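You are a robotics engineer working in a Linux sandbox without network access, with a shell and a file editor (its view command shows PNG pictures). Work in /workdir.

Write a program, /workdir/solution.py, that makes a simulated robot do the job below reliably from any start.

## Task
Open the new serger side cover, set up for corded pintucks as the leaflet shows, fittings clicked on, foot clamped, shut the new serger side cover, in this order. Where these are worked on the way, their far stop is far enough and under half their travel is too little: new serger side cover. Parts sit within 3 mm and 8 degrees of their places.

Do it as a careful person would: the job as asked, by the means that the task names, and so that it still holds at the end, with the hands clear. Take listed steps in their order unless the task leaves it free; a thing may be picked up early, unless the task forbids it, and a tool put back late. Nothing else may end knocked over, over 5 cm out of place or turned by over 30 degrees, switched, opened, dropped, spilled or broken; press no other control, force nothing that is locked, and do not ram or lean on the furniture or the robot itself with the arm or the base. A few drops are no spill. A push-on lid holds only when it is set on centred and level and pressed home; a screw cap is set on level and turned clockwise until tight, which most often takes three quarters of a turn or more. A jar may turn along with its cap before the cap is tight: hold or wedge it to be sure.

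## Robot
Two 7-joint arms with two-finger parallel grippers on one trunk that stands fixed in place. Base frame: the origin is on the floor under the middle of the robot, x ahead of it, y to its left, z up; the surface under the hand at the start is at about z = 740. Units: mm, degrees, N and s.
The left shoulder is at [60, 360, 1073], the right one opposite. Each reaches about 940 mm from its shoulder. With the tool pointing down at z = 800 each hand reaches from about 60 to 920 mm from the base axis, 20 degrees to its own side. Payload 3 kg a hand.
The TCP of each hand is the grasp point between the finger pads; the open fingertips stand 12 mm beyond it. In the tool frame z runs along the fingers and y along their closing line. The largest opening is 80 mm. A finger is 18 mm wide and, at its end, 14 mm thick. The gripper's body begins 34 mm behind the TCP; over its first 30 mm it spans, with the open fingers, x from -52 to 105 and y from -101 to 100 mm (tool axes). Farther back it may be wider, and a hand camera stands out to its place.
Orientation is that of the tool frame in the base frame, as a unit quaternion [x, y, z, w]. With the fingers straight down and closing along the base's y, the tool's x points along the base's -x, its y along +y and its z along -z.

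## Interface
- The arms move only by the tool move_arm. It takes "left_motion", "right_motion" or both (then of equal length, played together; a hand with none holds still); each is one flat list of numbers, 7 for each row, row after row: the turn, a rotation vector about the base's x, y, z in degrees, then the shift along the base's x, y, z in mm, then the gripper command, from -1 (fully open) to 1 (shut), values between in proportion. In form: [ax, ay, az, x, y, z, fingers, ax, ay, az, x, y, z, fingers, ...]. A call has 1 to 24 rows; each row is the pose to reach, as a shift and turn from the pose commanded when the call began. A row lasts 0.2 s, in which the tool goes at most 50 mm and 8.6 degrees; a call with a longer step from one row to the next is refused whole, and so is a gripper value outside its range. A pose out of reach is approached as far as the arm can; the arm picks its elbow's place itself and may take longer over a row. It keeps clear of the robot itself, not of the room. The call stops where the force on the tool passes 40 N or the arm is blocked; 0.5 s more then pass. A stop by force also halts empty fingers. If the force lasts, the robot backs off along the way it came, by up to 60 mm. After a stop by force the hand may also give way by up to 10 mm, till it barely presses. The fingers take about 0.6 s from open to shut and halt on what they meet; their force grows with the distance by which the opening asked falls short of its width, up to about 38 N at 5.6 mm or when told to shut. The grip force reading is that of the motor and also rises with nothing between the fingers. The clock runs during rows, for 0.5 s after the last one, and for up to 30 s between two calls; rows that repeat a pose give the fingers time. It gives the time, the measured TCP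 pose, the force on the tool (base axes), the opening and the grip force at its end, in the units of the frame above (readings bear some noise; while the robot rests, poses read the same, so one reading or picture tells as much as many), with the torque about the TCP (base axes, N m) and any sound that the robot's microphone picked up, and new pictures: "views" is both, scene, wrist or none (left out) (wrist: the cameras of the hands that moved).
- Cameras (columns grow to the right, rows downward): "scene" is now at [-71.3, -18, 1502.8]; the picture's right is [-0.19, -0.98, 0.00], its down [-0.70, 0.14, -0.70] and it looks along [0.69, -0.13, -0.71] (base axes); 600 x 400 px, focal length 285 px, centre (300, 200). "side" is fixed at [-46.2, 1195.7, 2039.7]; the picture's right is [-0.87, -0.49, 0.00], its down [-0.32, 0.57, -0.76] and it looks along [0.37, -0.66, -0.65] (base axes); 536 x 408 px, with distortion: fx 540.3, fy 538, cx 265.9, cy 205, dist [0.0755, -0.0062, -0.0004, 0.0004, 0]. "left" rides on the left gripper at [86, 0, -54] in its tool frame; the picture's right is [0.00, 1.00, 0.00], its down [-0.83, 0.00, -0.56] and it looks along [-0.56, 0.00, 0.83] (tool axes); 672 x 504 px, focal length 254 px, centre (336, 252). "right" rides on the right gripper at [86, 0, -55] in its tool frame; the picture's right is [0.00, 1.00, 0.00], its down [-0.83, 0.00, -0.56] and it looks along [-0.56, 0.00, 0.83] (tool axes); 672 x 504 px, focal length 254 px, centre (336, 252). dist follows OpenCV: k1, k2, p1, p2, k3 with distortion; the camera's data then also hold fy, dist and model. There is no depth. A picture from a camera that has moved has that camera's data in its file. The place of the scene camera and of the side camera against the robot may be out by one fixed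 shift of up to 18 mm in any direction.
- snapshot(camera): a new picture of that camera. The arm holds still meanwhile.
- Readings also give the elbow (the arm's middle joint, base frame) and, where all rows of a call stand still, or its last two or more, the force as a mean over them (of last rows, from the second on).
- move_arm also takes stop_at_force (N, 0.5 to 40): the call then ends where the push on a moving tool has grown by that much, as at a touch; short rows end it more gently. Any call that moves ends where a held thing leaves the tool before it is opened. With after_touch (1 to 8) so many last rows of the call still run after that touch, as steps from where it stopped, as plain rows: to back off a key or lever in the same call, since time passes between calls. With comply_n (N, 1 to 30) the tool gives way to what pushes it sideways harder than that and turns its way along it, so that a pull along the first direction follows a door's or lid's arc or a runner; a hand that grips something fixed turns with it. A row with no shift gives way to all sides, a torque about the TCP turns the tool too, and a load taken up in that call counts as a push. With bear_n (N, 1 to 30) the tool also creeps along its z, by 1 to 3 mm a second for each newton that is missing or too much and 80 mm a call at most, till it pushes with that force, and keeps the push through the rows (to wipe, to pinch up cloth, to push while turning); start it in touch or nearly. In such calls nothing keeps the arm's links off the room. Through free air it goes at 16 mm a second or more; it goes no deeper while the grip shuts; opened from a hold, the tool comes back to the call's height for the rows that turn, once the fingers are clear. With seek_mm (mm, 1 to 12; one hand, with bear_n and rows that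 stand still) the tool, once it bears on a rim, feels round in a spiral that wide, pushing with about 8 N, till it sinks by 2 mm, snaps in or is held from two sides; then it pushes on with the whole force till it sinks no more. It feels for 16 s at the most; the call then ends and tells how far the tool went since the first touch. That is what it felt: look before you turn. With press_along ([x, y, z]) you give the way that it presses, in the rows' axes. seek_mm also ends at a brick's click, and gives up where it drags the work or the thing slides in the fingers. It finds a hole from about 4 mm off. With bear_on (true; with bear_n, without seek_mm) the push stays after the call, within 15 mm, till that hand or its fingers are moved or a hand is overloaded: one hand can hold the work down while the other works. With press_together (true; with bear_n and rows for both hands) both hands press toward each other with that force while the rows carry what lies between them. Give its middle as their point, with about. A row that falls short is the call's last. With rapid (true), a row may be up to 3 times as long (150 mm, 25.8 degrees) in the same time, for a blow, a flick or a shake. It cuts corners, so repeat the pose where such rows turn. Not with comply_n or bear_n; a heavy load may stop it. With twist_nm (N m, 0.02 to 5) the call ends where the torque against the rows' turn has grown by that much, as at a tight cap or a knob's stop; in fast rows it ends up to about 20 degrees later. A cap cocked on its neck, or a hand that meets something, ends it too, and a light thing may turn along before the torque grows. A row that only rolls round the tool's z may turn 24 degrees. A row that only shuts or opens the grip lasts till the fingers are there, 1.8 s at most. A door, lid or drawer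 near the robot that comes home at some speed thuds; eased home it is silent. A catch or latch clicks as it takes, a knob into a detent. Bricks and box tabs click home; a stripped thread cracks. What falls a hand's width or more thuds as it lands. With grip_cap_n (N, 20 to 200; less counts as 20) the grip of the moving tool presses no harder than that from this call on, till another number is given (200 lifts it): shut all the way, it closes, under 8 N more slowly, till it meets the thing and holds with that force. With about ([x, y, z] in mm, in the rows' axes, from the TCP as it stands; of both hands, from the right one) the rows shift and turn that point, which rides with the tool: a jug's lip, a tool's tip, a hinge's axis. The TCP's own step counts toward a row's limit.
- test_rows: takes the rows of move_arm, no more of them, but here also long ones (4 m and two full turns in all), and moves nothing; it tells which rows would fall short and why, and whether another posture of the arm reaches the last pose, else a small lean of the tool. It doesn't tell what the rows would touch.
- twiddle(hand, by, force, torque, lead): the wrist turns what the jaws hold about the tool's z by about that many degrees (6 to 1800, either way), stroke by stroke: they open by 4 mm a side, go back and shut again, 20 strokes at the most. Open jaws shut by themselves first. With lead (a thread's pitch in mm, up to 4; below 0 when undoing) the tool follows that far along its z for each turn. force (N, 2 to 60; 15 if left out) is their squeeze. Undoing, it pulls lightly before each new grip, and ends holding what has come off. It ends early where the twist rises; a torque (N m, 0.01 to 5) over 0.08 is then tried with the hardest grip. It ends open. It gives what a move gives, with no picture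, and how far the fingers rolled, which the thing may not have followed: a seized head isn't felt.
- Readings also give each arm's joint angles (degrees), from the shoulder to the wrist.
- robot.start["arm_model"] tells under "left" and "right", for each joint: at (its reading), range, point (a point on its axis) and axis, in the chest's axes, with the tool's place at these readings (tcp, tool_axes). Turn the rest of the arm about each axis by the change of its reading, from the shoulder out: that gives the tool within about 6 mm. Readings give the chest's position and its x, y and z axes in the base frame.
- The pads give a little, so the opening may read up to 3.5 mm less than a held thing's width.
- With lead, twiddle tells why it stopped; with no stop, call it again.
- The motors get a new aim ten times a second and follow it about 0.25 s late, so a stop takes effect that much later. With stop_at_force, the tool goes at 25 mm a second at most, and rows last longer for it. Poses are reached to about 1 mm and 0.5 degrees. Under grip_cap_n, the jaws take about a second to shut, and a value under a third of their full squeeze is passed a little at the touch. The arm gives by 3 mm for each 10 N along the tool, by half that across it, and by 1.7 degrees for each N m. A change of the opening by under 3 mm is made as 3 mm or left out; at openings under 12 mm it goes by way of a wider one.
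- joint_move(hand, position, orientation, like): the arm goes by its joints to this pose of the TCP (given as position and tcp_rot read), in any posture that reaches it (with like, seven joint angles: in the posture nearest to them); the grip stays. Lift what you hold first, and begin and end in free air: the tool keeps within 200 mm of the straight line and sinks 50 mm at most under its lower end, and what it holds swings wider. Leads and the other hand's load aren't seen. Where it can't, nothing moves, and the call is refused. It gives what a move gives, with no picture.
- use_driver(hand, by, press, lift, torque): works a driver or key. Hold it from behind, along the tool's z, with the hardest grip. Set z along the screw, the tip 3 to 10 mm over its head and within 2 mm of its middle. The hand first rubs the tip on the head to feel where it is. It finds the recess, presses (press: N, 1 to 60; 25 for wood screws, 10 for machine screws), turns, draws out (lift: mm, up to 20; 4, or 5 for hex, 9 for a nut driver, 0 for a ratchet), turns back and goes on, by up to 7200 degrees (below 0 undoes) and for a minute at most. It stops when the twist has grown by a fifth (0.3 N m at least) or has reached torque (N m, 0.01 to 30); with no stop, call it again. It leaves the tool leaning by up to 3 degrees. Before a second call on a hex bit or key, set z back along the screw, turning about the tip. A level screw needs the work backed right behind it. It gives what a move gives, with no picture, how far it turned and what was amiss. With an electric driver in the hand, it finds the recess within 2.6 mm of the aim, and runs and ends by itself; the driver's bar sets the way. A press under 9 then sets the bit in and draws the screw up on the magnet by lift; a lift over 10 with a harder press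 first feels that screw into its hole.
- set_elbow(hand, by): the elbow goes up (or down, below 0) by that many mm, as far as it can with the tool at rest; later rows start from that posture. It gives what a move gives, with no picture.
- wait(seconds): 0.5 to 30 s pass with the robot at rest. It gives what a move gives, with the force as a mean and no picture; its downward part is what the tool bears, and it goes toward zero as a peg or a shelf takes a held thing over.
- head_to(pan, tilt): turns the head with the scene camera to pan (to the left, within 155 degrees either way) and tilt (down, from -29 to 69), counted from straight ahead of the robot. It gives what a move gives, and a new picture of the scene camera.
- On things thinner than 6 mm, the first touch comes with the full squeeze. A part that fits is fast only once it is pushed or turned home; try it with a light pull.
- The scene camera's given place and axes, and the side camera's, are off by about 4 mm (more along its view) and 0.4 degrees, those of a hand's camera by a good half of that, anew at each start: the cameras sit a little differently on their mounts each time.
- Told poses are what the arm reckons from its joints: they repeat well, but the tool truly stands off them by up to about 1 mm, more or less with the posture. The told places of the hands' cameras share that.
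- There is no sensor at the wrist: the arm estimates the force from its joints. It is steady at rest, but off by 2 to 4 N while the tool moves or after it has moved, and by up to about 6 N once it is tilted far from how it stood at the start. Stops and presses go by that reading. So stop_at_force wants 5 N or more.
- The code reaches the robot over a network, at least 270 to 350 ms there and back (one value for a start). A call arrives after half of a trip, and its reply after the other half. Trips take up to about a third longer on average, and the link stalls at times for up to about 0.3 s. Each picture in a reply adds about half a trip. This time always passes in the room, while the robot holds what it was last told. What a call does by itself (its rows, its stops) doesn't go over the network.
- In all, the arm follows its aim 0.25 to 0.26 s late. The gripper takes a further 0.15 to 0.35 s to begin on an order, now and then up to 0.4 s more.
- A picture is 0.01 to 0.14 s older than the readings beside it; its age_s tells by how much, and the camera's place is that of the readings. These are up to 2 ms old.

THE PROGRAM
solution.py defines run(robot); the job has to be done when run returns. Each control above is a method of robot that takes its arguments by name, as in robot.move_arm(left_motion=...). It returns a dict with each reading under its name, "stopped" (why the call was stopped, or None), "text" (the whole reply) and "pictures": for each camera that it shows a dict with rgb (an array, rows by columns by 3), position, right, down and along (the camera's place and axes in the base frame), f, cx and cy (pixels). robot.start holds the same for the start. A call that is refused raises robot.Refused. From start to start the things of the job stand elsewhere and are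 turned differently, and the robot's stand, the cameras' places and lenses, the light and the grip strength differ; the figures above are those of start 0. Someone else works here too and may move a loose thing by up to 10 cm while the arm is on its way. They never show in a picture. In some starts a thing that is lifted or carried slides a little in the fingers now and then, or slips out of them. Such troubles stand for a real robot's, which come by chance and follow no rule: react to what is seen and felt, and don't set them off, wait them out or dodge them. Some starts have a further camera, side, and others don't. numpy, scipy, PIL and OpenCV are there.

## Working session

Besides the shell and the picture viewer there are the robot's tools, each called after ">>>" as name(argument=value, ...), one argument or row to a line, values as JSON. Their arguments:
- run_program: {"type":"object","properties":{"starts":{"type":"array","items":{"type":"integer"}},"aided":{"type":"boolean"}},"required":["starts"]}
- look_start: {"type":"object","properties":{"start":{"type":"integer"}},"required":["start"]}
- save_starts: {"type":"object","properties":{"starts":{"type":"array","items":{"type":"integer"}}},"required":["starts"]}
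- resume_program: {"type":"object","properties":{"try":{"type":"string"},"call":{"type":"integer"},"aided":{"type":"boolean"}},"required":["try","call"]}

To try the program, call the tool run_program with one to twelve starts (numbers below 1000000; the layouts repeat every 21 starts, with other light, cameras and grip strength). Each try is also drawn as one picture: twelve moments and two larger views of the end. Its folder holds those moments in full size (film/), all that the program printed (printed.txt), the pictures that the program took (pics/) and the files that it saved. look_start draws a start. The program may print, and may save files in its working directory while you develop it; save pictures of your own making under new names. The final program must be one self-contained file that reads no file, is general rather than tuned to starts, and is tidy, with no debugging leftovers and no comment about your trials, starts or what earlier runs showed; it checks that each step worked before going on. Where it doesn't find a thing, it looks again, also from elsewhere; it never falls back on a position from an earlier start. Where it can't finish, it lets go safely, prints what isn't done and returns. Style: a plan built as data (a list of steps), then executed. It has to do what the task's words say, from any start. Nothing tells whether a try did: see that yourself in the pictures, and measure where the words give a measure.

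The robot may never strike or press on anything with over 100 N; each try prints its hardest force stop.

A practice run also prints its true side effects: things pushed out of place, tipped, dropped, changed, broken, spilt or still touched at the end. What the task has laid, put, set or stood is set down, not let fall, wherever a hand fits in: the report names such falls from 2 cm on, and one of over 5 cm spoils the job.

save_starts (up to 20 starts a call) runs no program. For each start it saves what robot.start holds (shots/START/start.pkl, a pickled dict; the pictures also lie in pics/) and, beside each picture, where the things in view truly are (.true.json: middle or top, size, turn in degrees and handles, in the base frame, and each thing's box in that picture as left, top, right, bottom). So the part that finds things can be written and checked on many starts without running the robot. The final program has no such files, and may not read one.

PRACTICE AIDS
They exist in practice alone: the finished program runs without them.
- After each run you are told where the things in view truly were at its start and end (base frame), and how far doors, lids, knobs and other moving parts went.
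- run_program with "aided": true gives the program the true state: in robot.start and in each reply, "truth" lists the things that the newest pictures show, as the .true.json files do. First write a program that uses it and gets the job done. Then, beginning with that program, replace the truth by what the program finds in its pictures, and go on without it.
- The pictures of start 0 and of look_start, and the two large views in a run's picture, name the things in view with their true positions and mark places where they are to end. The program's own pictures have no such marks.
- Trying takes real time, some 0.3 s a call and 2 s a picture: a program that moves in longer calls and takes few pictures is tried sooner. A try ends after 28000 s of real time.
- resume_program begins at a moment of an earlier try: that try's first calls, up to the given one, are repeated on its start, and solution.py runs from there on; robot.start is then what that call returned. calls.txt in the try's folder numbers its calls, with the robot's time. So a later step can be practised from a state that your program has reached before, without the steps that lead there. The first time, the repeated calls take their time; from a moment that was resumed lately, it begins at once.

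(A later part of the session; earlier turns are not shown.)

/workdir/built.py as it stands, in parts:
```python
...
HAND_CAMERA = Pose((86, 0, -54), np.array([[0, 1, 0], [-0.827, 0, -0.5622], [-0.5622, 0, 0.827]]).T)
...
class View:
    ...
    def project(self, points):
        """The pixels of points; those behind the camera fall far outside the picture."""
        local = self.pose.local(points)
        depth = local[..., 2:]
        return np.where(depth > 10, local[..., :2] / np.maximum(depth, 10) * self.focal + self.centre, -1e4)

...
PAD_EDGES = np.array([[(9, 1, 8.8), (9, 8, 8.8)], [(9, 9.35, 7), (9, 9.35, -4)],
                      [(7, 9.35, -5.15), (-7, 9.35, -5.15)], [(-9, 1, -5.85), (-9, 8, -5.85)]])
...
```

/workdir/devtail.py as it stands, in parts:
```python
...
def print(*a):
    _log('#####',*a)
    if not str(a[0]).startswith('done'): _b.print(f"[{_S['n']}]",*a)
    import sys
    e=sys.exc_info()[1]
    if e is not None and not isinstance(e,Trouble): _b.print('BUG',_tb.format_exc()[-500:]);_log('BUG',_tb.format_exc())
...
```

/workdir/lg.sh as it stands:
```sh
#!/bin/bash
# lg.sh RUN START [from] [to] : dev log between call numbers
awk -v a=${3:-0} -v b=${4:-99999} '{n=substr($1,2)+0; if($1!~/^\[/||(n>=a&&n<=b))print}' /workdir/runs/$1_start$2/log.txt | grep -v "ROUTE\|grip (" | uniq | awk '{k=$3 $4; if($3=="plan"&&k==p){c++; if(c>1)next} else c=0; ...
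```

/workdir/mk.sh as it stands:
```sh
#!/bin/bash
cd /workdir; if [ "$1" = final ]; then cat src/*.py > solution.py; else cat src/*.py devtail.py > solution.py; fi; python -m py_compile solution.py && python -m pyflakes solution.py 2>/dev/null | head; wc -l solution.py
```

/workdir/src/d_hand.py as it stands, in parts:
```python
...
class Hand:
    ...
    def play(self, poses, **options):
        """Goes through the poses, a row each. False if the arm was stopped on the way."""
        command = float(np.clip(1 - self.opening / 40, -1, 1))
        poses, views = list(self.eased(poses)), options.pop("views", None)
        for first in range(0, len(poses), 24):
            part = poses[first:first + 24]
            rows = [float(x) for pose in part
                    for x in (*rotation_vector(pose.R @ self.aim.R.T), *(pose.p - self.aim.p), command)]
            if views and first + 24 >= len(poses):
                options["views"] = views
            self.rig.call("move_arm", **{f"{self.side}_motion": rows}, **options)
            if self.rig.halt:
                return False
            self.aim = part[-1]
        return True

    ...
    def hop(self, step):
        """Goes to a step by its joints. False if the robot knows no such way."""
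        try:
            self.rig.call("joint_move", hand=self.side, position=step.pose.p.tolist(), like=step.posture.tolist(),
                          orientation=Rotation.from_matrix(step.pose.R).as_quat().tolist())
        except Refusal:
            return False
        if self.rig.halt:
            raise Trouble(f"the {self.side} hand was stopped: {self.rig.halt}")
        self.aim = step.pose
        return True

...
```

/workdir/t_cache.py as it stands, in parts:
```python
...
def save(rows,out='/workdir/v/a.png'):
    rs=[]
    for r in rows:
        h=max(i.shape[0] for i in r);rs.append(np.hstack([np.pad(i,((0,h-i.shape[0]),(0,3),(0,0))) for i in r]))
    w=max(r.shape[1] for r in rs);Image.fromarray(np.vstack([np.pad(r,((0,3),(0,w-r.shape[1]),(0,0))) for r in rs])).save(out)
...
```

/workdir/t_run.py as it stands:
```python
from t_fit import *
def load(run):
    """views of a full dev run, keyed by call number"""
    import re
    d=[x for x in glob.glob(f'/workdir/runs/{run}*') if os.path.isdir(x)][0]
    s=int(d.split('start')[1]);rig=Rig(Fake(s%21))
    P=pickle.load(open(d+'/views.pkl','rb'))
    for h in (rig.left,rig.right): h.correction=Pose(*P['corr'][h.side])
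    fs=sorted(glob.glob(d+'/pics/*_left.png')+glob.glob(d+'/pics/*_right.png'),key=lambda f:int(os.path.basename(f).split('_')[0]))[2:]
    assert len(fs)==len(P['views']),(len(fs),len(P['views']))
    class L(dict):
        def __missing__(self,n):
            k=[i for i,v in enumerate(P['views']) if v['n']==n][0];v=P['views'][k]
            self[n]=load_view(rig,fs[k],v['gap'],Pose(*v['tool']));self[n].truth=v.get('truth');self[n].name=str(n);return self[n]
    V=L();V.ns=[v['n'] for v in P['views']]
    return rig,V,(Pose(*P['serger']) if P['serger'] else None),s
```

View /workdir/v/b.png

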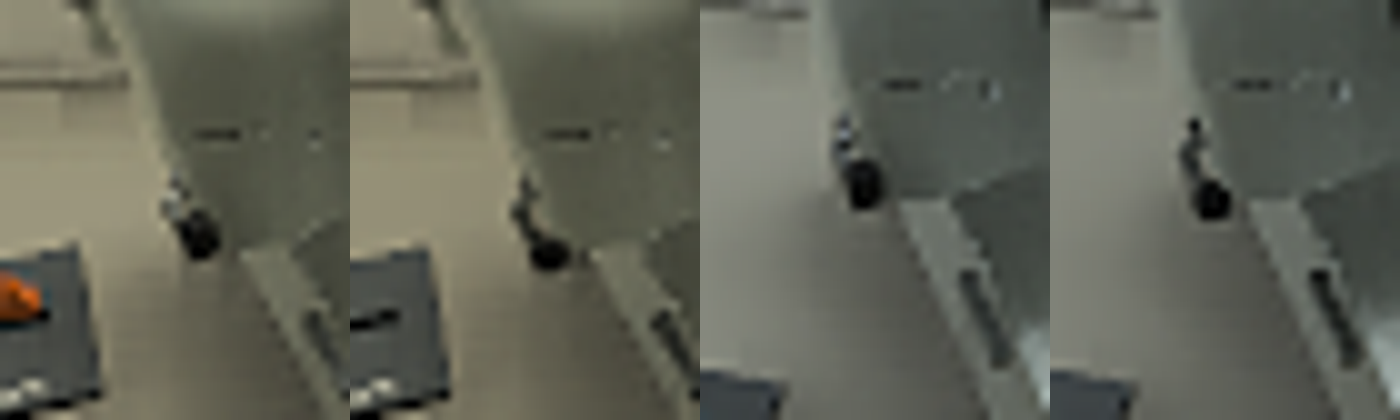

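View /workdir/v/c.png

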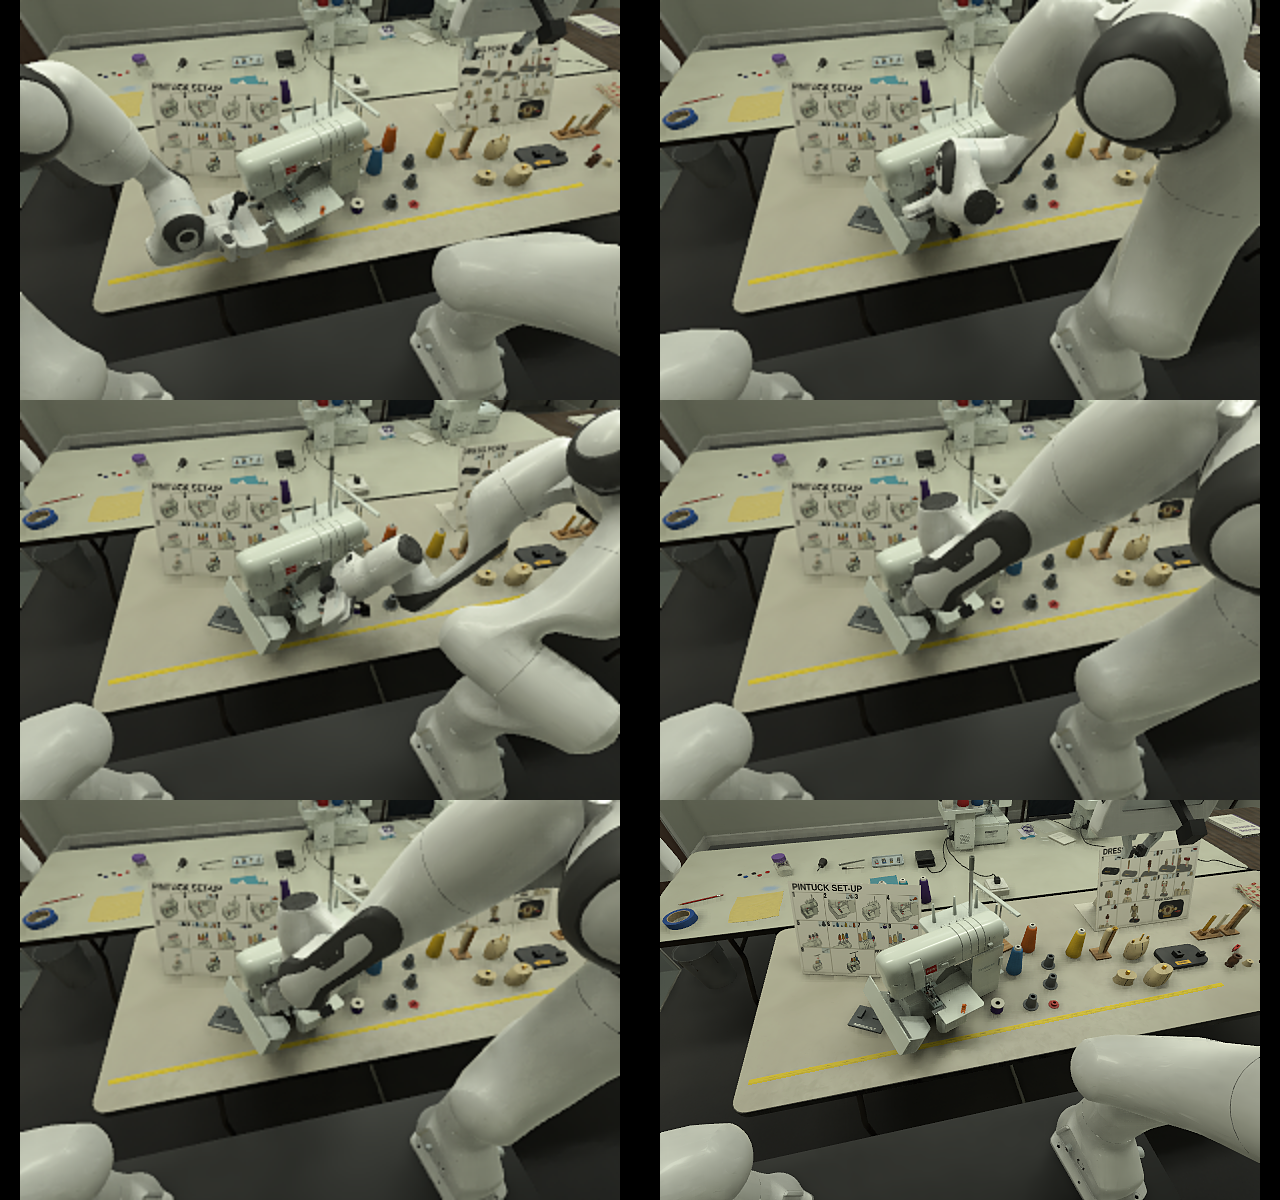

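```bash
cd /workdir; ./mk.sh; ls runs/060_start159/pics | grep png | tr '\n' ' '; awk '$1>=170 && $1<=260' runs/060_start159/calls.txt | tr '\n' ';' | sed 's/move_arm/m/g; s/joint_move/J/g; s/ s / /g'
```

```text
2623 solution.py
000_left.png 000_right.png 000_scene.png 000_side.png 005_left.png 007_left.png 011_left.png 015_left.png 017_left.png 022_right.png 025_right.png 029_right.png 031_right.png 035_right.png 038_right.png 043_right.png 049_right.png 054_right.png 057_right.png 062_right.png 071_left.png 076_right.png 082_right.png 087_right.png 091_right.png 096_right.png 105_left.png 114_left.png 120_left.png 126_left.png 130_left.png 150_left.png 159_left.png 164_left.png 168_left.png 172_left.png 192_left.png 214_right.png 241_right.png 258_right.png 287_right.png 289_right.png 314_left.png 316_left.png 319_left.png 323_left.png 325_left.png 330_right.png 332_right.png 335_right.png 337_right.png 340_right.png 343_right.png 346_right.png 349_right.png 352_right.png 355_right.png 359_right.png 381_right.png 403_right.png 428_right.png 438_left.png 442_left.png 454_left.png 463_right.png 484_right.png 507_right.png 527_right.png 547_right.png 571_right.png 170 382.0 m;171 383.9 m;172 386.0 m;173 388.1 m;174 390.4 J;175 393.0 J;176 394.6 J;177 396.9 J;178 398.1 J;179 399.2 m;180 401.2 m;181 404.6 J;182 407.0 J;183 409.5 J;184 411.6 J;185 413.2 m;186 415.1 m;187 416.4 m;188 418.0 m;189 419.9 m;190 421.1 m;191 422.8 m;192 425.4 m;193 429.3 m;194 430.5 m;195 432.2 m;196 433.9 m;197 435.9 m;198 438.4 J;199 440.2 J;200 442.7 J;201 445.1 J;202 447.6 J;203 449.6 J;204 450.7 m;205 452.8 m;206 455.3 J;207 457.7 J;208 460.1 J;209 461.6 J;210 464.1 m;211 465.3 m;212 469.0 m;213 470.4 m;214 471.7 m;215 473.9 m;216 476.4 J;217 478.8 J;218 480.2 J;219 482.6 J;220 483.7 m;221 486.0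 m;222 489.1 J;223 491.5 J;224 494.0 J;225 496.4 J;226 497.8 m;227 499.7 m;228 500.9 m;229 502.6 m;230 504.5 m;231 505.8 m;232 507.1 m;233 508.5 m;234 510.4 m;235 512.4 m;236 514.5 m;237 516.3 m;238 517.8 m;239 519.4 m;240 521.5 m;241 523.8 J;242 525.4 J;243 527.8 J;244 530.3 J;245 532.8 J;246 534.4 J;247 535.4 m;248 536.8 J;249 537.9 m;250 540.2 m;251 543.6 J;252 545.7 J;253 548.4 J;254 550.0 J;255 551.8 m;256 553.3 m;257 554.5 m;258 556.2 m;259 558.0 m;260 560.0 m;
```

>>> run_program(
  starts=[159],
  aided=true,
)

```text
start 159: the program ran to its end; ended at 3336 s after 1527 calls; force stops 0; side effects: none; picture: runs/061_start159/film.png
truly, at the start (base frame, mm): new serger side cover middle [429.0, -19.0, 809.0], turned to -0.0 degrees (shut 0.0, open 55.0); corded tuck foot middle [525.0, 162.0, 764.0], turned -118.0 degrees; cone holder middle [461.0, -368.0, 762.0], turned -116.0 degrees; serger cone middle [716.0, -449.0, 796.0], turned -79.0 degrees; cone holder middle [621.0, -494.0, 762.0], turned -116.0 degrees; serger cone middle [653.0, -603.0, 796.0], turned -91.0 degrees; cone holder middle [531.0, -463.0, 762.0], turned -82.0 degrees; serger cone middle [617.0, -362.0, 796.0], turned -103.0 degrees; cord reel middle [466.0, -256.0, 758.0], turned -67.0 degrees; pintuck guide middle [505.0, 115.0, 763.0], turned -118.0 degrees; reel cap middle [447.0, -441.0, 746.0], turned -67.0 degrees; thread bar middle [800.0, -325.0, 840.0], turned -159.0 degrees; new serger stitch length dial middle [572.0, -283.0, 962.0], turned to 90.0 degrees (shut 0.0, open 180.0); new serger hem selector middle [521.0, -232.0, 964.0], slid to -0.0 (shut 0.0, open 14.0); new serger presser foot lever middle [441.0, 48.0, 912.0], turned to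 0.0 degrees (shut 0.0, open 50.0); new serger speed slider middle [476.0, -100.0, 959.0], slid to 0.0 (shut 0.0, open 20.0)
truly, at the end (base frame, mm): new serger side cover middle [411.0, 29.0, 806.0], turned to 55.0 degrees (shut 0.0, open 55.0); corded tuck foot middle [463.0, -55.0, 859.0], turned -72.0 degrees; cone holder middle [701.0, -171.0, 971.0], turned -3.0 degrees; serger cone middle [675.0, -104.0, 1009.0], turned -79.0 degrees; cone holder middle [722.0, -244.0, 971.0], turned -32.0 degrees; serger cone middle [702.0, -172.0, 1009.0], turned -61.0 degrees; cone holder middle [675.0, -103.0, 971.0], turned 125.0 degrees; serger cone middle [723.0, -244.0, 1009.0], turned -78.0 degrees; cord reel middle [635.0, -280.0, 967.0], turned 6.0 degrees; pintuck guide middle [420.0, -68.0, 856.0], turned -70.0 degrees; reel cap middle [447.0, -441.0, 746.0], turned -67.0 degrees; thread bar middle [800.0, -325.0, 840.0], turned -159.0 degrees; new serger stitch length dial middle [572.0, -283.0, 962.0], turned to 90.0 degrees (shut 0.0, open 180.0); new serger hem selector middle [521.0, -232.0, 964.0], slid to -0.0 (shut 0.0, open 14.0)
truly, parts that move: new serger side cover turns from 0 (shut) to 55 (open) degrees: -0 at the start, -0 to 55 on the way, 55 at the end; new serger stitch length dial turns from 0 (shut) to 180 (open) degrees: 90 at the start, 90 to 90 on the way, 90 at the end; new serger hem selector slides from 0 (shut) to 14 (open) mm: -0 at the start, -0 to -0 on the way, -0 at the end; new serger presser foot lever turns from 0 (shut) to 50 (open) degrees: 0 at the start, 0 to 50 on the way, 50 at the end; new serger speed slider slides from 0 (shut) to 20 (open) mm: 0 at the start, 0 to 0 on the way, 0 at the end; new serger threading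 door turns from 0 (shut) to 85 (open) degrees: -0 at the start, -0 to -0 on the way, -0 at the end; new serger presser bar slides from 0 (shut) to 7 (open) mm: 0 at the start, 0 to 6.6 on the way, 6.5 at the end; new serger needle bar slides from 0 (shut) to 14 (open) mm: -0 at the start, -0 to -0 on the way, -0 at the end
[143] trouble: slide the foot under the presser bar: the right hand was stopped: stopped in row 8 (right hand): the force on the tool changed by as much as was asked; the commanded pose now lies on the row's line, as far along as the tool got
[208] trouble: slide the foot under the presser bar: the foot isn't where it was put
[223] trouble: slide the foot under the presser bar: the foot isn't to be seen
[314] trouble: slide the foot under the presser bar: no hand can bring the foot to its place
[321] trouble: slide the foot under the presser bar: no hand can bring the foot to its place
[330] trouble: slide the foot under the presser bar: no hand can bring the foot to its place
[342] trouble: slide the foot under the presser bar: no hand can bring the foot to its place
[503] trouble: put a cone holder on the middle pin: the holder 1 doesn't stand where it was put
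[551] trouble: put a cone holder on the left pin: the holder 2 doesn't stand where it was put
[557] trouble: put a cone holder on the left pin: the holder 2 has moved
[563] trouble: put a cone holder on the right pin: no longer in its place: holder 3
[670] trouble: put the cord reel on the front pin: no longer in its place: reel
[698] trouble: put the cord reel on the front pin: the reel doesn't stand where it was put
[716] trouble: put the cord reel on the front pin: the reel isn't to be seen
[805] trouble: put the cord reel on the front pin: the reel isn't to be seen
[895] trouble: put the cord reel on the front pin: the reel isn't to be seen
[983] trouble: put the cord reel on the front pin: the reel isn't to be seen
[1073] trouble: put the cord reel on the front pin: the reel isn't to be seen
[1162] trouble: put the cord reel on the front pin: the reel isn't to be seen
[1251] trouble: put the cord reel on the front pin: the reel isn't to be seen
[1342] trouble: put the cord reel on the front pin: the reel isn't to be seen
[1434] trouble: put the cord reel on the front pin: the reel isn't to be seen
[1522] trouble: put the cord reel on the front pin: the reel isn't to be seen
[1527] not done: put the cord reel on the front pin; click the cap on over the reel; stand the thread bar in the mast; turn the bar's long arm to the left; click the bar home; shut the side cover; take the hands clear
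calls 1527 cpu 504
```

```bash
cd /workdir && export OMP_NUM_THREADS=1; N=34 W=170 ./lg.sh 061 159 0 36; python - <<'EOF'
import pickle,glob,numpy as np,cv2
for d in sorted(glob.glob('/workdir/runs/057_start*'))+['/workdir/runs/061_start159']:
    P=pickle.load(open(d+'/views.pkl','rb'))
    print(d[-12:],{k:(np.round(v[0],1).tolist(),np.round(np.degrees(cv2.Rodrigues(v[1])[0].ravel()),2).tolist()) for k,v in P['corr'].items()})
EOF
```

```text
[4 t7]   look left [430.0, 329.9, 1220.3] az -10 tilt 8 gap 79.9
[6 t11]   look left [380.1, 89.9, 1199.8] az 15 tilt 22 gap 79.9
[9 t16]   look left [620.2, 229.5, 1220.2] az 20 tilt -20 gap 79.9
[12 t22]   look left [620.2, 439.7, 1200.0] az -60 tilt 10 gap 79.9
[14 t25]   look left [680.2, 299.8, 1200.0] az -105 tilt -8 gap 79.9
[18 t33]   look right [429.6, -449.7, 1220.0] az 5 tilt 8 gap 79.9
[20 t36]   look right [380.1, -189.9, 1199.7] az -5 tilt 22 gap 79.9
[23 t42]   look right [660.2, -380.0, 1219.9] az -30 tilt -20 gap 79.9
[25 t45]   look right [559.9, -749.7, 1200.1] az -20 tilt 10 gap 79.9
[28 t50]   look right [619.9, -619.9, 1200.3] az 60 tilt 10 gap 79.9
[30 t53]   look right [700.2, -500.1, 1200.3] az 105 tilt -8 gap 79.9
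[30 t53]   serger ([469.1, 21.3, 0.0], 20.0)
[30 t53]   find guide True [65.9, 75.5, 756.0] yaw -137.1 lean 0 8.6s
[30 t53]   find foot True [101.4, 112.7, 760.0] yaw -138.5 lean 0 1.6s
[30 t53]   find reel True [-94.3, -257.2, 740.0] yaw -20.0 lean 0 0.6s
[30 t53]   find cap True [-175.0, -424.5, 740.0] yaw -20.0 lean 0 0.3s
[30 t53]   find bar True [153.7, -445.2, 750.1] yaw 1.4 lean 1 9.4s
[30 t53]   find holder 1 True [-136.8, -360.5, 740.0] yaw -20.0 lean 0 1.0s
[30 t53]   find holder 2 True [-104.3, -474.6, 740.0] yaw -20.0 lean 0 0.9s
[30 t53]   find holder 3 True [-30.6, -536.3, 740.0] yaw -20.0 lean 0 1.0s
[30 t53]   find orange cone True [75.8, -525.8, 740.0] yaw -20.0 lean 0 0.3s
[30 t53]   find yellow cone True [-36.6, -649.2, 740.0] yaw -20.0 lean 0 0.4s
[30 t53]   find blue cone True [12.0, -409.6, 740.0] yaw -20.0 lean 0 0.4s
[30 t53] ##### done: look the table over
[32 t88]   plan left [131.5, 95.4, 841.0] az -10 tilt 0 None 0.0s [-13.0, -38.0, 6.0, 128.0, 4.0, 91.0, -8.0]
[35 t94]   look left [109.9, 79.0, 841.1] az -55 tilt -0 gap 79.9
057_start146 {'left': ([-0.5, -0.0, 0.2], [-0.11, 0.12, -0.01]), 'right': ([0.5, 0.9, 1.9], [-0.09, -0.12, 0.01])}
057_start147 {'left': ([-1.1, 2.4, -1.0], [0.08, 0.04, -0.03]), 'right': ([0.9, 0.3, 3.1], [-0.07, -0.18, 0.14])}
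057_start148 {'left': ([-0.8, -0.2, -4.7], [0.16, 0.01, 0.14]), 'right': ([1.1, 2.3, 2.7], [-0.01, -0.19, 0.25])}
057_start149 {'left': ([1.4, -1.2, 2.1], [0.28, 0.08, 0.12]), 'right': ([0.2, 0.1, 0.6], [0.03, 0.04, 0.08])}
057_start150 {'left': ([0.9, 1.3, -0.4], [-0.27, 0.06, -0.01]), 'right': ([2.2, 1.7, -2.1], [0.04, -0.16, 0.15])}
057_start151 {'left': ([-0.2, 1.4, 3.0], [0.09, -0.04, 0.07]), 'right': ([-0.1, 0.9, 0.9], [-0.23, 0.08, 0.03])}
057_start152 {'left': ([0.8, -2.1, -3.0], [-0.14, -0.27, -0.22]), 'right': ([-1.4, 1.0, 0.9], [0.03, -0.1, -0.22])}
057_start153 {'left': ([0.8, -0.3, 2.5], [-0.19, -0.19, -0.05]), 'right': ([-2.3, 1.4, -0.3], [-0.06, 0.11, -0.14])}
057_start154 {'left': ([-2.4, 1.8, -2.3], [0.17, 0.27, -0.04]), 'right': ([-1.3, -0.4, -0.2], [0.15, -0.17, 0.1])}
057_start155 {'left': ([0.3, 1.4, 3.4], [0.07, -0.08, -0.13]), 'right': ([2.2, 1.4, -2.2], [0.25, 0.07, 0.08])}
057_start156 {'left': ([0.4, -0.3, -1.2], [-0.12, -0.22, -0.14]), 'right': ([0.7, 0.7, 3.1], [-0.04, -0.02, 0.06])}
057_start157 {'left': ([-0.6, 2.5, -0.1], [0.05, -0.13, -0.02]), 'right': ([-0.7, -0.4, 0.9], [-0.16, -0.1, 0.18])}
061_start159 {'left': ([-3.4, 0.9, 2.3], [0.19, 0.2, -0.03]), 'right': ([2.2, 2.1, 2.6], [0.48, -0.23, 0.2])}
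```

```bash
cd /workdir && sed -n 70,105p src/e_eye.py; cat src/f_mount.py
```

```text
            self.masks[colour] = looks(self.raw / self.white, colour) & self.clear
        return self.shows(self.project(points), self.masks[colour])

    def compare(self, earlier):
        """Marks as "new" what stands out in this view, but didn't in an earlier one from the same place."""
        def standing_out(rgb):
            rgb = cv2.GaussianBlur(np.float32(rgb), (0, 0), 0.8)
            return np.abs(rgb - cv2.medianBlur(np.uint8(np.clip(rgb * 200, 0, 255)), 61) / 200).max(-1)
        pixels = np.moveaxis(np.indices(self.clear.shape)[::-1], 0, -1)
        before = earlier.colours(earlier.project(self.at_height(pixels, TABLE)))
        rise = standing_out(self.raw / self.white) - ndimage.maximum_filter(standing_out(before), 3)
        self.masks["new"] = (rise > 0.04) & self.clear

    def colours(self, pixels):
        """The colours at rows of pixels, as shares of white."""
        return cv2.remap(self.raw, np.float32(pixels), None, cv2.INTER_LINEAR) / self.white


def strength(rgb, colour):
    """How much of a colour there is: about 1 on it and 0 beside it, in proportion where they mix."""
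    if colour in DARKEST:
        return rgb.mean(-1) * -1.6
    chroma = vec(*COLOURS[colour]) - np.mean(COLOURS[colour])
    return rgb @ (chroma / (chroma @ chroma))


def looks(rgb, colour, leeway=1.0):
    """Which of the colours could be this one, in any light or shade."""
    hsv = cv2.cvtColor(np.float32(rgb).reshape(1, -1, 3), cv2.COLOR_RGB2HSV).reshape(rgb.shape)
    hue, saturation, value = np.moveaxis(hsv, -1, 0)
    if colour in DARKEST:
        return (value < DARKEST[colour] * leeway) & (saturation * value < 0.08 * leeway)
    own_hue, own_saturation, _ = cv2.cvtColor(np.float32([[COLOURS[colour]]]), cv2.COLOR_RGB2HSV)[0, 0]
    spread = 12 if own_hue < 60 or colour == "red" else 30
    return ((np.abs(wrapped(hue - own_hue)) < spread * leeway) & (saturation * value > 0.05 / leeway) &
            (saturation > 0.5 * own_saturation / leeway ** 2) & (saturation < 1.55 * own_saturation * leeway))


# ---------------------------------------------------------------- how the cameras sit on the hands

PAD_EDGES = np.array([[(9, 1, 8.8), (9, 8, 8.8)], [(9, 9.35, 7), (9, 9.35, -4)],
                      [(7, 9.35, -5.15), (-7, 9.35, -5.15)], [(-9, 1, -5.85), (-9, 8, -5.85)]])


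def matches(views):
    """Pixels that show the same spots, for each pair of views that share enough of them."""
    sift, matcher = cv2.SIFT_create(1500, contrastThreshold=0.015, enable_precise_upscale=True), cv2.BFMatcher()
    features, found = [], []
    for view in views:
        spots, codes = sift.detectAndCompute(cv2.cvtColor(view.raw, cv2.COLOR_RGB2GRAY), np.uint8(view.clear))
        if len(spots) > 8:
            features.append((view, np.array([spot.pt for spot in spots]), codes))
    for (a, spots_a, codes_a), (b, spots_b, codes_b) in itertools.combinations(features, 2):
        pairs = np.array([(best.queryIdx, best.trainIdx) for best, second in matcher.knnMatch(codes_a, codes_b, k=2)
                          if best.distance < 0.75 * second.distance], int).reshape(-1, 2)
        here, there = spots_a[pairs[:, 0]], spots_b[pairs[:, 1]]
        near = np.abs(passing(a, here, b, there)) < 4
        if near.sum() >= 6 and np.linalg.norm(a.pose.p - b.pose.p) > 25:
            found.append((a, here[near], b, there[near]))
    return found


def passing(a, here, b, there):
    """By how many pixels the rays of two views miss each other."""
    base, rays_a, rays_b = b.pose.p - a.pose.p, a.rays(here), b.rays(there)
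    spread = np.sum(np.cross(base, rays_a) ** 2 + np.cross(base, rays_b) ** 2, 1)
    return a.focal * np.cross(rays_a, rays_b) @ base / np.sqrt(spread + 1e-9)


def shift_by_fingers(hand, views):
    """Where the camera sits, going by the edges of the open fingers' pads in its views."""
    own = [view for view in views if view.hand is hand]
    still = copy.copy(own[0])
    still.raw, still.clear = np.uint8(np.median([view.raw for view in own], axis=0)), np.ones_like(still.clear)
    still.pose = HAND_CAMERA @ hand.correction
    pad = PAD_EDGES + (0, still.gap / 2, 0)
    seen, shares = fit([still], Shape(edges=np.vstack([pad, pad * (1, -1, 1)])), ORIGIN, (5, 5, 5, 0, 0, 0),
                       reaches=(8, 4, 2, 2))
    return hand.correction.p - seen.p @ HAND_CAMERA.R if support(shares) > 0.6 else None


def calibrate(hands, views):
    """Finds how each camera sits on its hand. Returns the matches that it went by."""
    found, shifts = matches(views), [None] * len(hands)

    def misses(x):
        for hand, shift, six in zip(hands, shifts, x.reshape(-1, 6)):
            hand.correction = Pose(six[:3] if shift is None else shift, from_vector(six[3:] / 10))
        for view in views:
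            view.pose = view.told @ view.hand.correction
        return np.concatenate([x * 0.1] + [passing(*match) for match in found])
    x = np.zeros(6 * len(hands))
    for _ in range(2):
        x = least_squares(misses, x, loss="cauchy", f_scale=0.3).x
        misses(x)
        shifts = [shift_by_fingers(hand, views) for hand in hands]
    misses(x)
    return found
```

```bash
cd /workdir && export OMP_NUM_THREADS=1; grep "measure\|at plate\|plate \[\|#####\|call \|HOLD\|SLID\|move " runs/061_start159/log.txt | awk '{n=substr($1,2)+0; if(n>=35&&n<=225||n>=480&&n<=565)print}' | cut -c1-150 | head -80; cat t_cal.py | head -40
```

```text
[41 t104]   measure spot foot True [100.9, 112.3, 760.0] yaw -138.1 lean 0 by [-0.3, -0.5, 0.0] [0.99, 0.85]
[41 t104]   move foot left tilt 30 30 az -28 20 room 8 5 [0.0, 0.0, 45.0] bed [-64.0, -70.4, 855.0] yaw -90.0 lean 0 offset 0.0 [0.0, 0.0, 0.0] 0s
[49 t120]   measure approach foot True [101.5, 111.8, 760.0] yaw -138.3 lean 0 by [0.7, -0.2, 0.0] [0.95]
[49 t120]   measure approach foot True [101.2, 111.9, 760.0] yaw -138.1 lean 0 by [-0.3, -0.1, 0.0] [0.96, 0.92]
[53 t128]   HOLD foot 17.8
[65 t156]   call move_arm left [-70.1, -70.4, 870.3] F [2.2, 2.4, -0.5] gap 17.8 [] stopped in row 7 (left hand): the force  
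[68 t161]   measure follow_up foot True [-63.8, -71.1, 855.0] yaw -89.8 lean 0 by [0.4, -0.6, 0.0] [0.95]
[68 t161] ##### done: lay the foot ready on the needle plate
[80 t187]   measure spot guide True [65.3, 75.0, 756.0] yaw -138.5 lean 0 by [-0.4, -0.7, 0.0] [0.93, 0.91]
[80 t187]   move guide left tilt 30 30 az -119 -22 room 4 11 [0.0, 0.0, 45.0] bed [-116.0, -118.0, 855.0] yaw -42.0 lean 0 offset 0.0 [0.0, 0.0, 0.0] 
[88 t200]   measure approach guide True [65.2, 75.5, 756.0] yaw -137.8 lean 0 by [-0.2, 0.5, 0.0] [0.99]
[88 t200]   measure approach guide True [65.0, 75.4, 756.0] yaw -138.1 lean 0 by [-0.2, -0.1, 0.0] [0.99, 0.99]
[92 t208]   HOLD guide 8.9
[104 t233]   call move_arm left [-114.9, -119.1, 872.9] F [0.6, 2.2, -0.2] gap 8.9 [] stopped in row 8 (left hand): the force  
[107 t238]   measure follow_up guide True [-115.3, -118.6, 855.0] yaw -42.1 lean 0 by [0.9, -0.3, 0.0] [0.98]
[107 t238] ##### done: lay the guide ready on the bed
[120 t270] ##### done: open the side cover
[126 t282]   plate [2.8, 0.4, -2.2] yaw -0.1 lean 0
[126 t282]   at plate foot [-62.5, -69.5, 855.0] -89.9
[137 t306]   call move_arm right [-78.9, -68.9, 870.1] F [-0.4, -1.3, 1.5] gap 29.6 [] stopped in row 7 (right hand): the force 
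[138 t308]   call move_arm right [-78.8, -68.9, 869.9] F [0.1, 0.1, 3.0] gap 29.6 [] stopped in row 6 (right hand): the force 
[141 t313]   call move_arm right [-72.9, -69.4, 870.3] F [1.6, 1.0, -0.8] gap 18.1 [] stopped in row 8 (right hand): the force 
[143 t316] ##### trouble: slide the foot under the presser bar: the right hand was stopped: stopped in row 8 (right hand): the force on the tool chang
[151 t332]   plate [2.8, 0.6, -2.1] yaw -0.1 lean 0
[151 t332]   at plate foot [-56.6, -68.1, 855.0] -94.5
[160 t352]   call move_arm right [-72.8, -65.4, 870.0] F [2.1, 3.2, 2.2] gap 30.3 [] stopped in row 7 (right hand): the force 
[161 t354]   call move_arm right [-72.9, -65.4, 869.8] F [1.7, 2.5, 3.3] gap 30.3 [] stopped in row 6 (right hand): the force 
[175 t382]   plate [2.1, 0.6, -2.0] yaw -0.1 lean 0
[175 t382]   at plate foot [-29.3, -67.1, 855.0] -89.6
[184 t401]   call move_arm right [-45.2, -69.7, 870.5] F [1.8, 0.5, -0.8] gap 30.3 [] stopped in row 7 (right hand): the force 
[185 t403]   call move_arm right [-45.2, -69.7, 870.4] F [1.4, 0.2, -1.0] gap 30.3 [] stopped in row 5 (right hand): the force 
[199 t432]   plate [2.9, 0.5, -2.2] yaw -0.2 lean 0
[208 t451]   measure spot foot False [-27.2, -72.3, 855.0] yaw -89.6 lean 0 by [0.0, 0.0, 0.0] [0.36, 0.5]
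[208 t451] ##### trouble: slide the foot under the presser bar: the foot isn't where it was put
[223 t487] ##### trouble: slide the foot under the presser bar: the foot isn't to be seen
[482 t1037]   measure approach holder 1 True [-139.6, -361.2, 740.0] yaw 35.0 lean 0 by [-2.3, -1.6, 0.0] [1.0]
[482 t1037]   measure approach holder 1 True [-139.4, -361.2, 740.0] yaw 35.0 lean 0 by [0.1, 0.1, 0.0] [0.98, 1.0]
[486 t1044]   HOLD holder 1 28.1
[493 t1061]   SLID in hand [-0.3, 2.2, 0.7] [0.8, -0.1, -0.1]
[496 t1065]   call move_arm right [155.3, -257.1, 1044.3] F [0.0, -1.2, -0.6] gap 28.1 [] stopped in row 4 (right hand): the force 
[497 t1067]   call move_arm right [155.2, -257.0, 1043.8] F [-0.3, -1.7, -1.3] gap 28.1 [] stopped in row 3 (right hand): the force 
[498 t1068]   SLID in hand [-1.3, 0.4, -0.0] [-1.2, -5.6, 0.1]
[499 t1076]   call move_arm right [149.2, -257.8, 983.3] F [-0.5, -1.8, 1.9] gap 27.8 [] stopped in row 2 (right hand): it sank a ['the right tool wen
[500 t1077]   call move_arm right [148.7, -257.8, 982.9] F [-2.3, -2.1, -1.1] gap 27.8 [] stopped in row 2 (right hand): the force 
[503 t1082]   measure follow_up holder 1 True [148.8, -260.7, 949.0] yaw 145.0 lean 0 by [-3.3, -3.3, 0.0] [0.9]
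[503 t1082] ##### trouble: put a cone holder on the middle pin: the holder 1 doesn't stand where it was put
[503 t1082]   move holder 1 right tilt -10 -10 az 70 70 room 12 12 [0.0, 0.0, 71.0] pin 1 [153.0, -258.8, 949.0] yaw 50.0 lean 0 offset 0.0 [0.0, 0.0,
[511 t1098]   measure approach holder 1 True [151.5, -257.5, 949.0] yaw 50.0 lean 0 by [1.5, 4.0, 0.0] [0.9]
[511 t1098]   measure approach holder 1 True [151.6, -257.4, 949.0] yaw 50.0 lean 0 by [0.1, 0.1, 0.0] [0.94, 0.91]
[514 t1105]   HOLD holder 1 27.8
[517 t1109]   SLID in hand [-1.6, 1.8, 1.3] [2.0, -1.6, 0.4]
[520 t1117]   call move_arm right [154.6, -260.3, 991.2] F [-2.4, -2.5, -0.7] gap 27.8 [] stopped in row 18 (right hand): the forc 
[524 t1124]   measure follow_up holder 1 True [151.4, -257.3, 949.0] yaw 50.0 lean 0 by [-2.1, 0.9, 0.0] [0.91]
[524 t1124] ##### done: put a cone holder on the middle pin
[524 t1124]   move holder 2 right tilt 10 10 az 55 -100 room 12 12 [0.0, 0.0, 160.0] pin 0 [153.0, -186.7, 949.0] yaw -120.0 lean 0 offset 0.0 [0.0, 0
[530 t1135]   measure approach holder 2 True [-107.5, -474.7, 740.0] yaw 35.0 lean 0 by [-2.9, -1.1, 0.0] [0.99]
[530 t1135]   measure approach holder 2 True [-107.3, -474.8, 740.0] yaw 35.0 lean 0 by [0.1, 0.0, 0.0] [1.0, 0.99]
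[534 t1143]   HOLD holder 2 28.1
[541 t1161]   SLID in hand [-1.0, 2.8, 0.6] [0.1, -0.5, -0.0]
[544 t1166]   call move_arm right [151.2, -184.9, 1043.5] F [0.4, -1.8, -0.4] gap 27.8 [] stopped in row 4 (right hand): the force 
[545 t1167]   call move_arm right [150.9, -185.2, 1042.8] F [-0.4, -1.8, -0.8] gap 27.8 [] stopped in row 3 (right hand): the force 
[546 t1168]   SLID in hand [-2.3, 0.5, -0.1] [-1.1, -7.4, 0.1]
[547 t1176]   call move_arm right [149.4, -191.7, 982.6] F [0.0, -1.2, -0.1] gap 27.8 [] stopped in row 2 (right hand): it sank a ['the right tool wen
[548 t1178]   call move_arm right [149.5, -192.6, 982.4] F [-0.4, -3.1, -1.7] gap 27.8 [] stopped in row 2 (right hand): the force 
[551 t1183]   measure follow_up holder 2 True [152.6, -192.0, 949.0] yaw -120.0 lean 0 by [1.5, -5.1, 0.0] [0.87]
[551 t1183] ##### trouble: put a cone holder on the left pin: the holder 2 doesn't stand where it was put
[551 t1183]   move holder 2 right tilt -10 -10 az 55 55 room 12 12 [0.0, 0.0, 71.0] pin 0 [153.0, -186.7, 949.0] yaw 35.0 lean 0 offset 0.0 [0.0, 0.0,
[557 t1195]   measure approach holder 2 True [151.7, -184.8, 949.0] yaw 35.0 lean 0 by [-3.4, 6.5, 0.0] [0.86]
[557 t1195]   measure approach holder 2 True [151.8, -184.7, 949.0] yaw 35.0 lean 0 by [0.1, 0.1, 0.0] [0.94, 0.85]
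[557 t1195] ##### trouble: put a cone holder on the left pin: the holder 2 has moved
[557 t1195] ##### done: put a cone holder on the left pin
[557 t1195]   move holder 3 right tilt 10 10 az 55 130 room 12 12 [0.0, 0.0, 160.0] pin 2 [147.7, -335.0, 949.0] yaw 110.0 lean 0 offset 0.0 [0.0, 0.0
[563 t1207]   measure review holder 3 False [-30.7, -536.3, 740.0] yaw 35.0 lean 0 by [0.0, 0.0, 0.0] [0.0]
[563 t1207] ##### trouble: put a cone holder on the right pin: no longer in its place: holder 3
[563 t1207]   move holder 3 right tilt 0 0 az 55 135 room 12 11 [0.0, 0.0, 160.0] pin 2 [147.7, -335.0, 949.0] yaw 115.0 lean 0 offset 0.0 [0.0, 0.0, 
from dev import *
import time
for run in sys.argv[1:]:
    rig,vs,s=survey_views(run);t=time.time()
    f=calibrate([rig.left,rig.right],vs)
    r=np.concatenate([254*passing(a.pose,a.rays(h),b.pose,b.rays(t_)) for a,h,b,t_ in f])
    print(run,len(f),len(r),np.median(abs(r)).round(2),show(rig.left.correction),show(rig.right.correction),round(time.time()-t,1))
for n in ('left','right'): x=np.load(f'cal0_{n}.npy');print(x[:3].round(2),np.degrees(x[3:6]/200).round(2))
```

```bash
cd /workdir && export OMP_NUM_THREADS=1; sed -n 1,135p src/f_fit.py
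```

```text
# ---------------------------------------------------------------- fitting shapes to pictures

def depth_in(polygon, pixels):
    """How far inside a convex outline the pixels lie."""
    along = unit(np.roll(polygon, -1, 0) - polygon)
    return ((pixels[:, None] - polygon) * (along[:, ::-1] * (-1, 1))).sum(-1).min(1)


class Shape:
    """How a thing looks: convex pieces (colour, corners), the upper ones last, and straight edges.

    The colour "any" stands for an outline of either contrast; a piece without a colour only hides others.
    A reversible shape may look much the same when it is turned end for end. It may have another for its underside.
    """
    reversible, underside = False, None

    def __init__(self, pieces=(), edges=()):
        self.pieces = [(colour, np.array(points, float)) for colour, points in pieces]
        self.edges = np.array(edges, float).reshape(-1, 2, 3)
        self.corners = np.vstack([points for _, points in self.pieces] or [self.edges[:, 0]])
        self.middle = (self.corners.min(0) + self.corners.max(0)) / 2
        self.tints = [(colour, points) for colour, points in self.pieces if colour not in (None, "any")]

    def outline(self, view, pose):
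        """For each piece: its colour, points on the outline, and the way out in the picture."""
        hulls, eye = [], pose.local(view.pose.p)
        if self.underside and eye[2] < 0:
            yield from self.underside.outline(view, pose)
            return
        for colour, points in self.pieces if eye[2] > self.middle[2] else self.pieces[::-1]:
            pixels = view.project(pose.at(points))
            if pixels.min() < -5e3:
                return
            order = cv2.convexHull(np.float32(pixels), returnPoints=False)[:, 0]
            edge_on = np.ptp(points[:, 2]) == 0 and unit(eye - points[0])[2] < 0.2
            if len(order) > 2 and not edge_on:
                hulls.append((colour, points[order], pixels[order]))
        for k, (colour, points, _) in enumerate(hulls):
            if colour:
                spots, normals = self.along(view, pose, points, np.roll(points, -1, 0))
                pixels, free = view.project(pose.at(spots)), np.ones(len(spots), bool)
                for j, (other, _, polygon) in enumerate(hulls):
                    if j > k or j < k and other == colour:
                        free &= depth_in(polygon, pixels + normals) < -0.3
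                yield colour, spots[free], normals[free]
        if len(self.edges):
            yield ("any", *self.along(view, pose, self.edges[:, 0], self.edges[:, 1]))

    @staticmethod
    def along(view, pose, a, b):
        """Evenly spaced points on the lines from a to b, with the lines' normals in the picture."""
        runs = view.project(pose.at(b)) - view.project(pose.at(a))
        lengths = np.linalg.norm(runs, axis=1)
        lengths[lengths > 2000] = 0
        ends = np.cumsum(lengths)
        count = int(np.clip(ends[-1] / 2, 12, 240)) if ends[-1] > 6 else 0
        at = (np.arange(count) + 0.5) / max(count, 1) * ends[-1]
        line = np.searchsorted(ends, at)
        share = 1 - (ends[line] - at) / lengths[line]
        return a[line] + (b - a)[line] * share[:, None], unit(runs[line])[:, ::-1] * (1, -1)


def edges_near(view, colour, pixels, normals, reach):
    """How far along each normal the edge of a colour lies, and whether there is a clear one."""
    steps = np.arange(-reach - 2, reach + 2.1, 0.5)
    rgb = view.colours(pixels[:, None] + normals[:, None] * steps[:, None])
    if colour == "any":
        amount = rgb.mean(-1)
        drop = np.abs(amount[:, :-4] - amount[:, 4:]) / (amount.mean(1, keepdims=True) + 0.03)
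    else:
        amount = strength(rgb, colour)
        drop = amount[:, :-4] - amount[:, 4:]
    steps, each = steps[2:-2], np.arange(len(pixels))
    peaks = np.where(drop >= ndimage.maximum_filter1d(drop, 3, axis=1), drop, 0)
    best = 2 + np.argmax((np.minimum(peaks, 0.3 + 0.3 * peaks) * (1 - 0.4 * (steps / reach) ** 2))[:, 2:-2], 1)
    window = np.stack([drop[each, best + k] for k in range(-2, 3)], 1)
    weights = np.maximum(window - 0.6 * window[:, 2:3], 1e-6)
    clear = peaks[each, best] > 0.09
    if colour != "any":
        clear &= looks(rgb[each, best - 1], colour, 1.5)
    return steps[best] + weights @ np.arange(-1, 1.1, 0.5) / weights.sum(1), clear


def fit(views, shape, pose, leeway, axes=np.eye(3), reaches=(6, 3, 2, 1.5)):
    """Moves a shape onto its outline in the views.

    The leeway says how far it may shift along, and turn about, each of the axes. Returns the pose
    and, for each view that should show it, the share of the outline that was found.
    """
    leeway, start, x = vec(*leeway), pose, np.zeros(6)

    def moved(by):
        return Pose(start.p + axes @ (by * leeway)[:3], from_vector(axes @ (by * leeway)[3:]) @ start.R)
    for reach in reaches:
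        pose, nudged = moved(x), [moved(x + 1e-3 * e) for e in np.eye(6)]
        slopes, offsets, shares = [np.empty((0, 6))], [np.empty(0)], []
        for view in views:
            found = shown = whole = 0
            for colour, spots, normals in shape.outline(view, pose):
                pixels = view.project(pose.at(spots))
                seen = view.shows(pixels + 2 * normals) & view.shows(pixels - 2 * normals)
                whole += len(seen)
                if seen.any():
                    spots, normals, pixels = spots[seen], normals[seen], pixels[seen]
                    zoom = max(1.0, 0.55 * view.focal / view.pose.local(pose.at(spots))[:, 2].mean())
                    offset, clear = edges_near(view, colour, pixels, normals, reach * zoom)
                    slope = np.stack([((view.project(p.at(spots)) - pixels) * normals).sum(1) for p in nudged], 1)
                    slopes.append(slope[clear] * 1e3)
                    offsets.append(offset[clear])
                    found, shown = found + (clear & (np.abs(offset) < 1.2 * zoom)).sum(), shown + len(clear)
            if shown > 0.3 * whole:
                shares.append(found / shown)
        slope, offset, step = np.vstack(slopes), np.concatenate(offsets), np.zeros(6)
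        for scale in (reach, reach / 2, reach / 4, reach / 4):
            weighted = slope.T / (1 + ((offset - slope @ step) / scale) ** 2)
            step = np.linalg.solve(weighted @ slope + np.eye(6), weighted @ offset - x)
        x = x + step
    return moved(x), shares


def support(shares):
    """One figure for how well a fit held: other things may hide the shape in half of the views."""
    return float(np.mean(sorted(shares)[len(shares) // 2:])) if shares else 0.0


def best_fit(views, shape, starts, leeway, **options):
    """The best of the fits from several starts, or the reverse of it if that is plainly better: (support, pose)."""
    def merit(found):
        return sum(found[1]) / (len(found[1]) + 0.2)
    pose, shares = best = max((fit(views, shape, start, leeway, **options) for start in starts), key=merit)
    if shape.reversible:
        reverse = fit(views, shape, spun(pose, 180, pose.at(shape.middle)), leeway, **options)
        if support(reverse[1]) > 0.78 and merit(reverse) > merit(best) + 0.07:
```

```bash
cd /workdir && export OMP_NUM_THREADS=1; cat t_fit.py | head -40; grep -n "def load_view" -A12 dev.py; cat > t_tmp.py <<'EOF'
from t_run import *
import sys
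tiles=[]
for run,side in [a.split(':') for a in sys.argv[1:]]:
    rig,V,F,s=load(run)
    hand=getattr(rig,side)
    own=[V[n] for n in V.ns[:11] if V[n].hand is hand]
    still=copy.copy(own[0]); still.raw=np.uint8(np.median([v.raw for v in own],axis=0)); still.pose=HAND_CAMERA@hand.correction
    pad=PAD_EDGES+(0,still.gap/2,0); E=np.vstack([pad,pad*(1,-1,1)])
    row=[]
    for e in (E[:4],E[4:]):
        px=still.project(e); c=px.reshape(-1,2).mean(0).round().astype(int); h=42;k=7
        crop=still.raw[c[1]-h:c[1]+h,c[0]-h:c[0]+h].astype(float)
        crop=cv2.resize(np.uint8(np.clip(crop*2.2,0,255)),None,fx=k,fy=k,interpolation=cv2.INTER_CUBIC)
        for a,b in px:
            q=[tuple(np.int32((p-(c-h)+0.5)*k)) for p in (a,b)]
            cv2.line(crop,q[0],q[1],(255,0,0),1)
        row.append(crop)
    tiles.append(np.hstack(row))
from PIL import Image
Image.fromarray(np.vstack(tiles)).save('v/a.png')
EOF
python t_tmp.py 061_start159:right 057_start149:right
```

```text
from t_cache import *
SHAPES={'holder':HOLDER.shape,'reel':REEL.shape,'cap':CAP.shape,'foot':FOOT.shape,'guide':GUIDE.shape,'stand':STAND.shape,**{c:cone_kind(c).shape for c in ('orange','yellow','blue')}}
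def overlay(v,shape,pose,half=40,s=4,gain=1.0,found=True):
    c=v.project(pose.at(np.vstack([p for _,p in shape.pieces] or [shape.edges.reshape(-1,3)]))).mean(0).round().astype(int)
    M=np.array([[s,0,-(c[0]-half)*s],[0,s,-(c[1]-half)*s]],float)
    im=cv2.warpAffine(np.uint8(np.clip(v.raw/v.white*220*gain,0,255)),M,(2*half*s,2*half*s),flags=cv2.INTER_CUBIC)
    for col,spots,n in shape.outline(v,pose):
        px=v.project(pose.at(spots))
        if not len(px): continue
        off,clear=edges_near(v,col,px,n,2)
        for p,o,k in zip(px,off,clear):
            q=M@np.r_[p,1];cv2.circle(im,tuple(int(round(x)) for x in q),1 if s>3 else 0,(0,255,0) if k and abs(o)<1.2 else (255,0,255),-1)
    cv2.putText(im,getattr(v,'name',''),(2,10),0,0.35,(255,255,0))
    return im
KIND={'cone holder':'holder','cord reel':'reel','reel cap':'cap','corded tuck foot':'foot','pintuck guide':'guide'}
def truth(s,vs=None):
    out=[]
    for t in things(s):
        if t['name'] in KIND: out.append((KIND[t['name']],level(*t['centre'][:2],t['foot_top_z'][0],t['yaw'])))
        if t['name']=='thread bar':
            B=level(*t['centre'][:2],740,t['yaw']+180);out.append(('stand',Pose(B.at((-40,-6.5,0)),B.R)))
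        if t['name']=='serger cone':
            p=level(*t['centre'][:2],740)
            k=max(('orange','yellow','blue'),key=lambda c:sum(v.tinted(c,p.at((0,0,50))) for v in vs)) if vs else 'cone'
            out.append((k,p))
    return out
if __name__=='__main__':
    import time
    for run in RUNS:
        rig,vs,s=cached(run);line=[]
        for k,p in sorted(truth(s,vs),key=lambda t:t[0]):
            o=k in('foot','guide','stand')
            q,sh=fit(vs,SHAPES[k],p.shifted(vec(3,-3,0)),(10,10,0,0,0,10*o))
            d=q.p-p.p;line.append(f"{k[:3]}({d[0]:.1f},{d[1]:.1f}{f',{wrapped(q.yaw-p.yaw):.0f}' if o else ''}){support(sh)*100:.0f}")
        print(s,' '.join(line))
22:def load_view(rig,png,gap=80,tool=None):
23-    h=rig.left if png.endswith('left.png') else rig.right
24-    c=picture(png);h.gap=gap
25-    cam=Pose(c['position'],Rotation.from_matrix(np.array([c[n] for n in ('right','down','along')]).T).as_matrix())
26-    h.pose=tool or cam@HAND_CAMERA.inverse()
27-    v=View(h,c);v.name=os.path.basename(png)[:-4];return v
28-def survey_views(run,n=12):
29-    s=int(run.split('start')[1]);rig=Rig(Fake(s%21))
30-    fs=sorted(glob.glob(f'/workdir/runs/{run}/pics/*_left.png')+glob.glob(f'/workdir/runs/{run}/pics/*_right.png'))[:n]
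31-    P=pickle.load(open(f'/workdir/runs/{run}/poses.pkl','rb'))
32-    return rig,[load_view(rig,f,p[3],Pose(p[1],p[2])) for f,p in zip(fs[2:],P)],s%21
33-def show(c): return np.round(np.r_[c.p,rotation_vector(c.R)],2)
34-def tilt_of(R): return math.degrees(math.atan2(-R[2, 0], -R[2, 2]))
```

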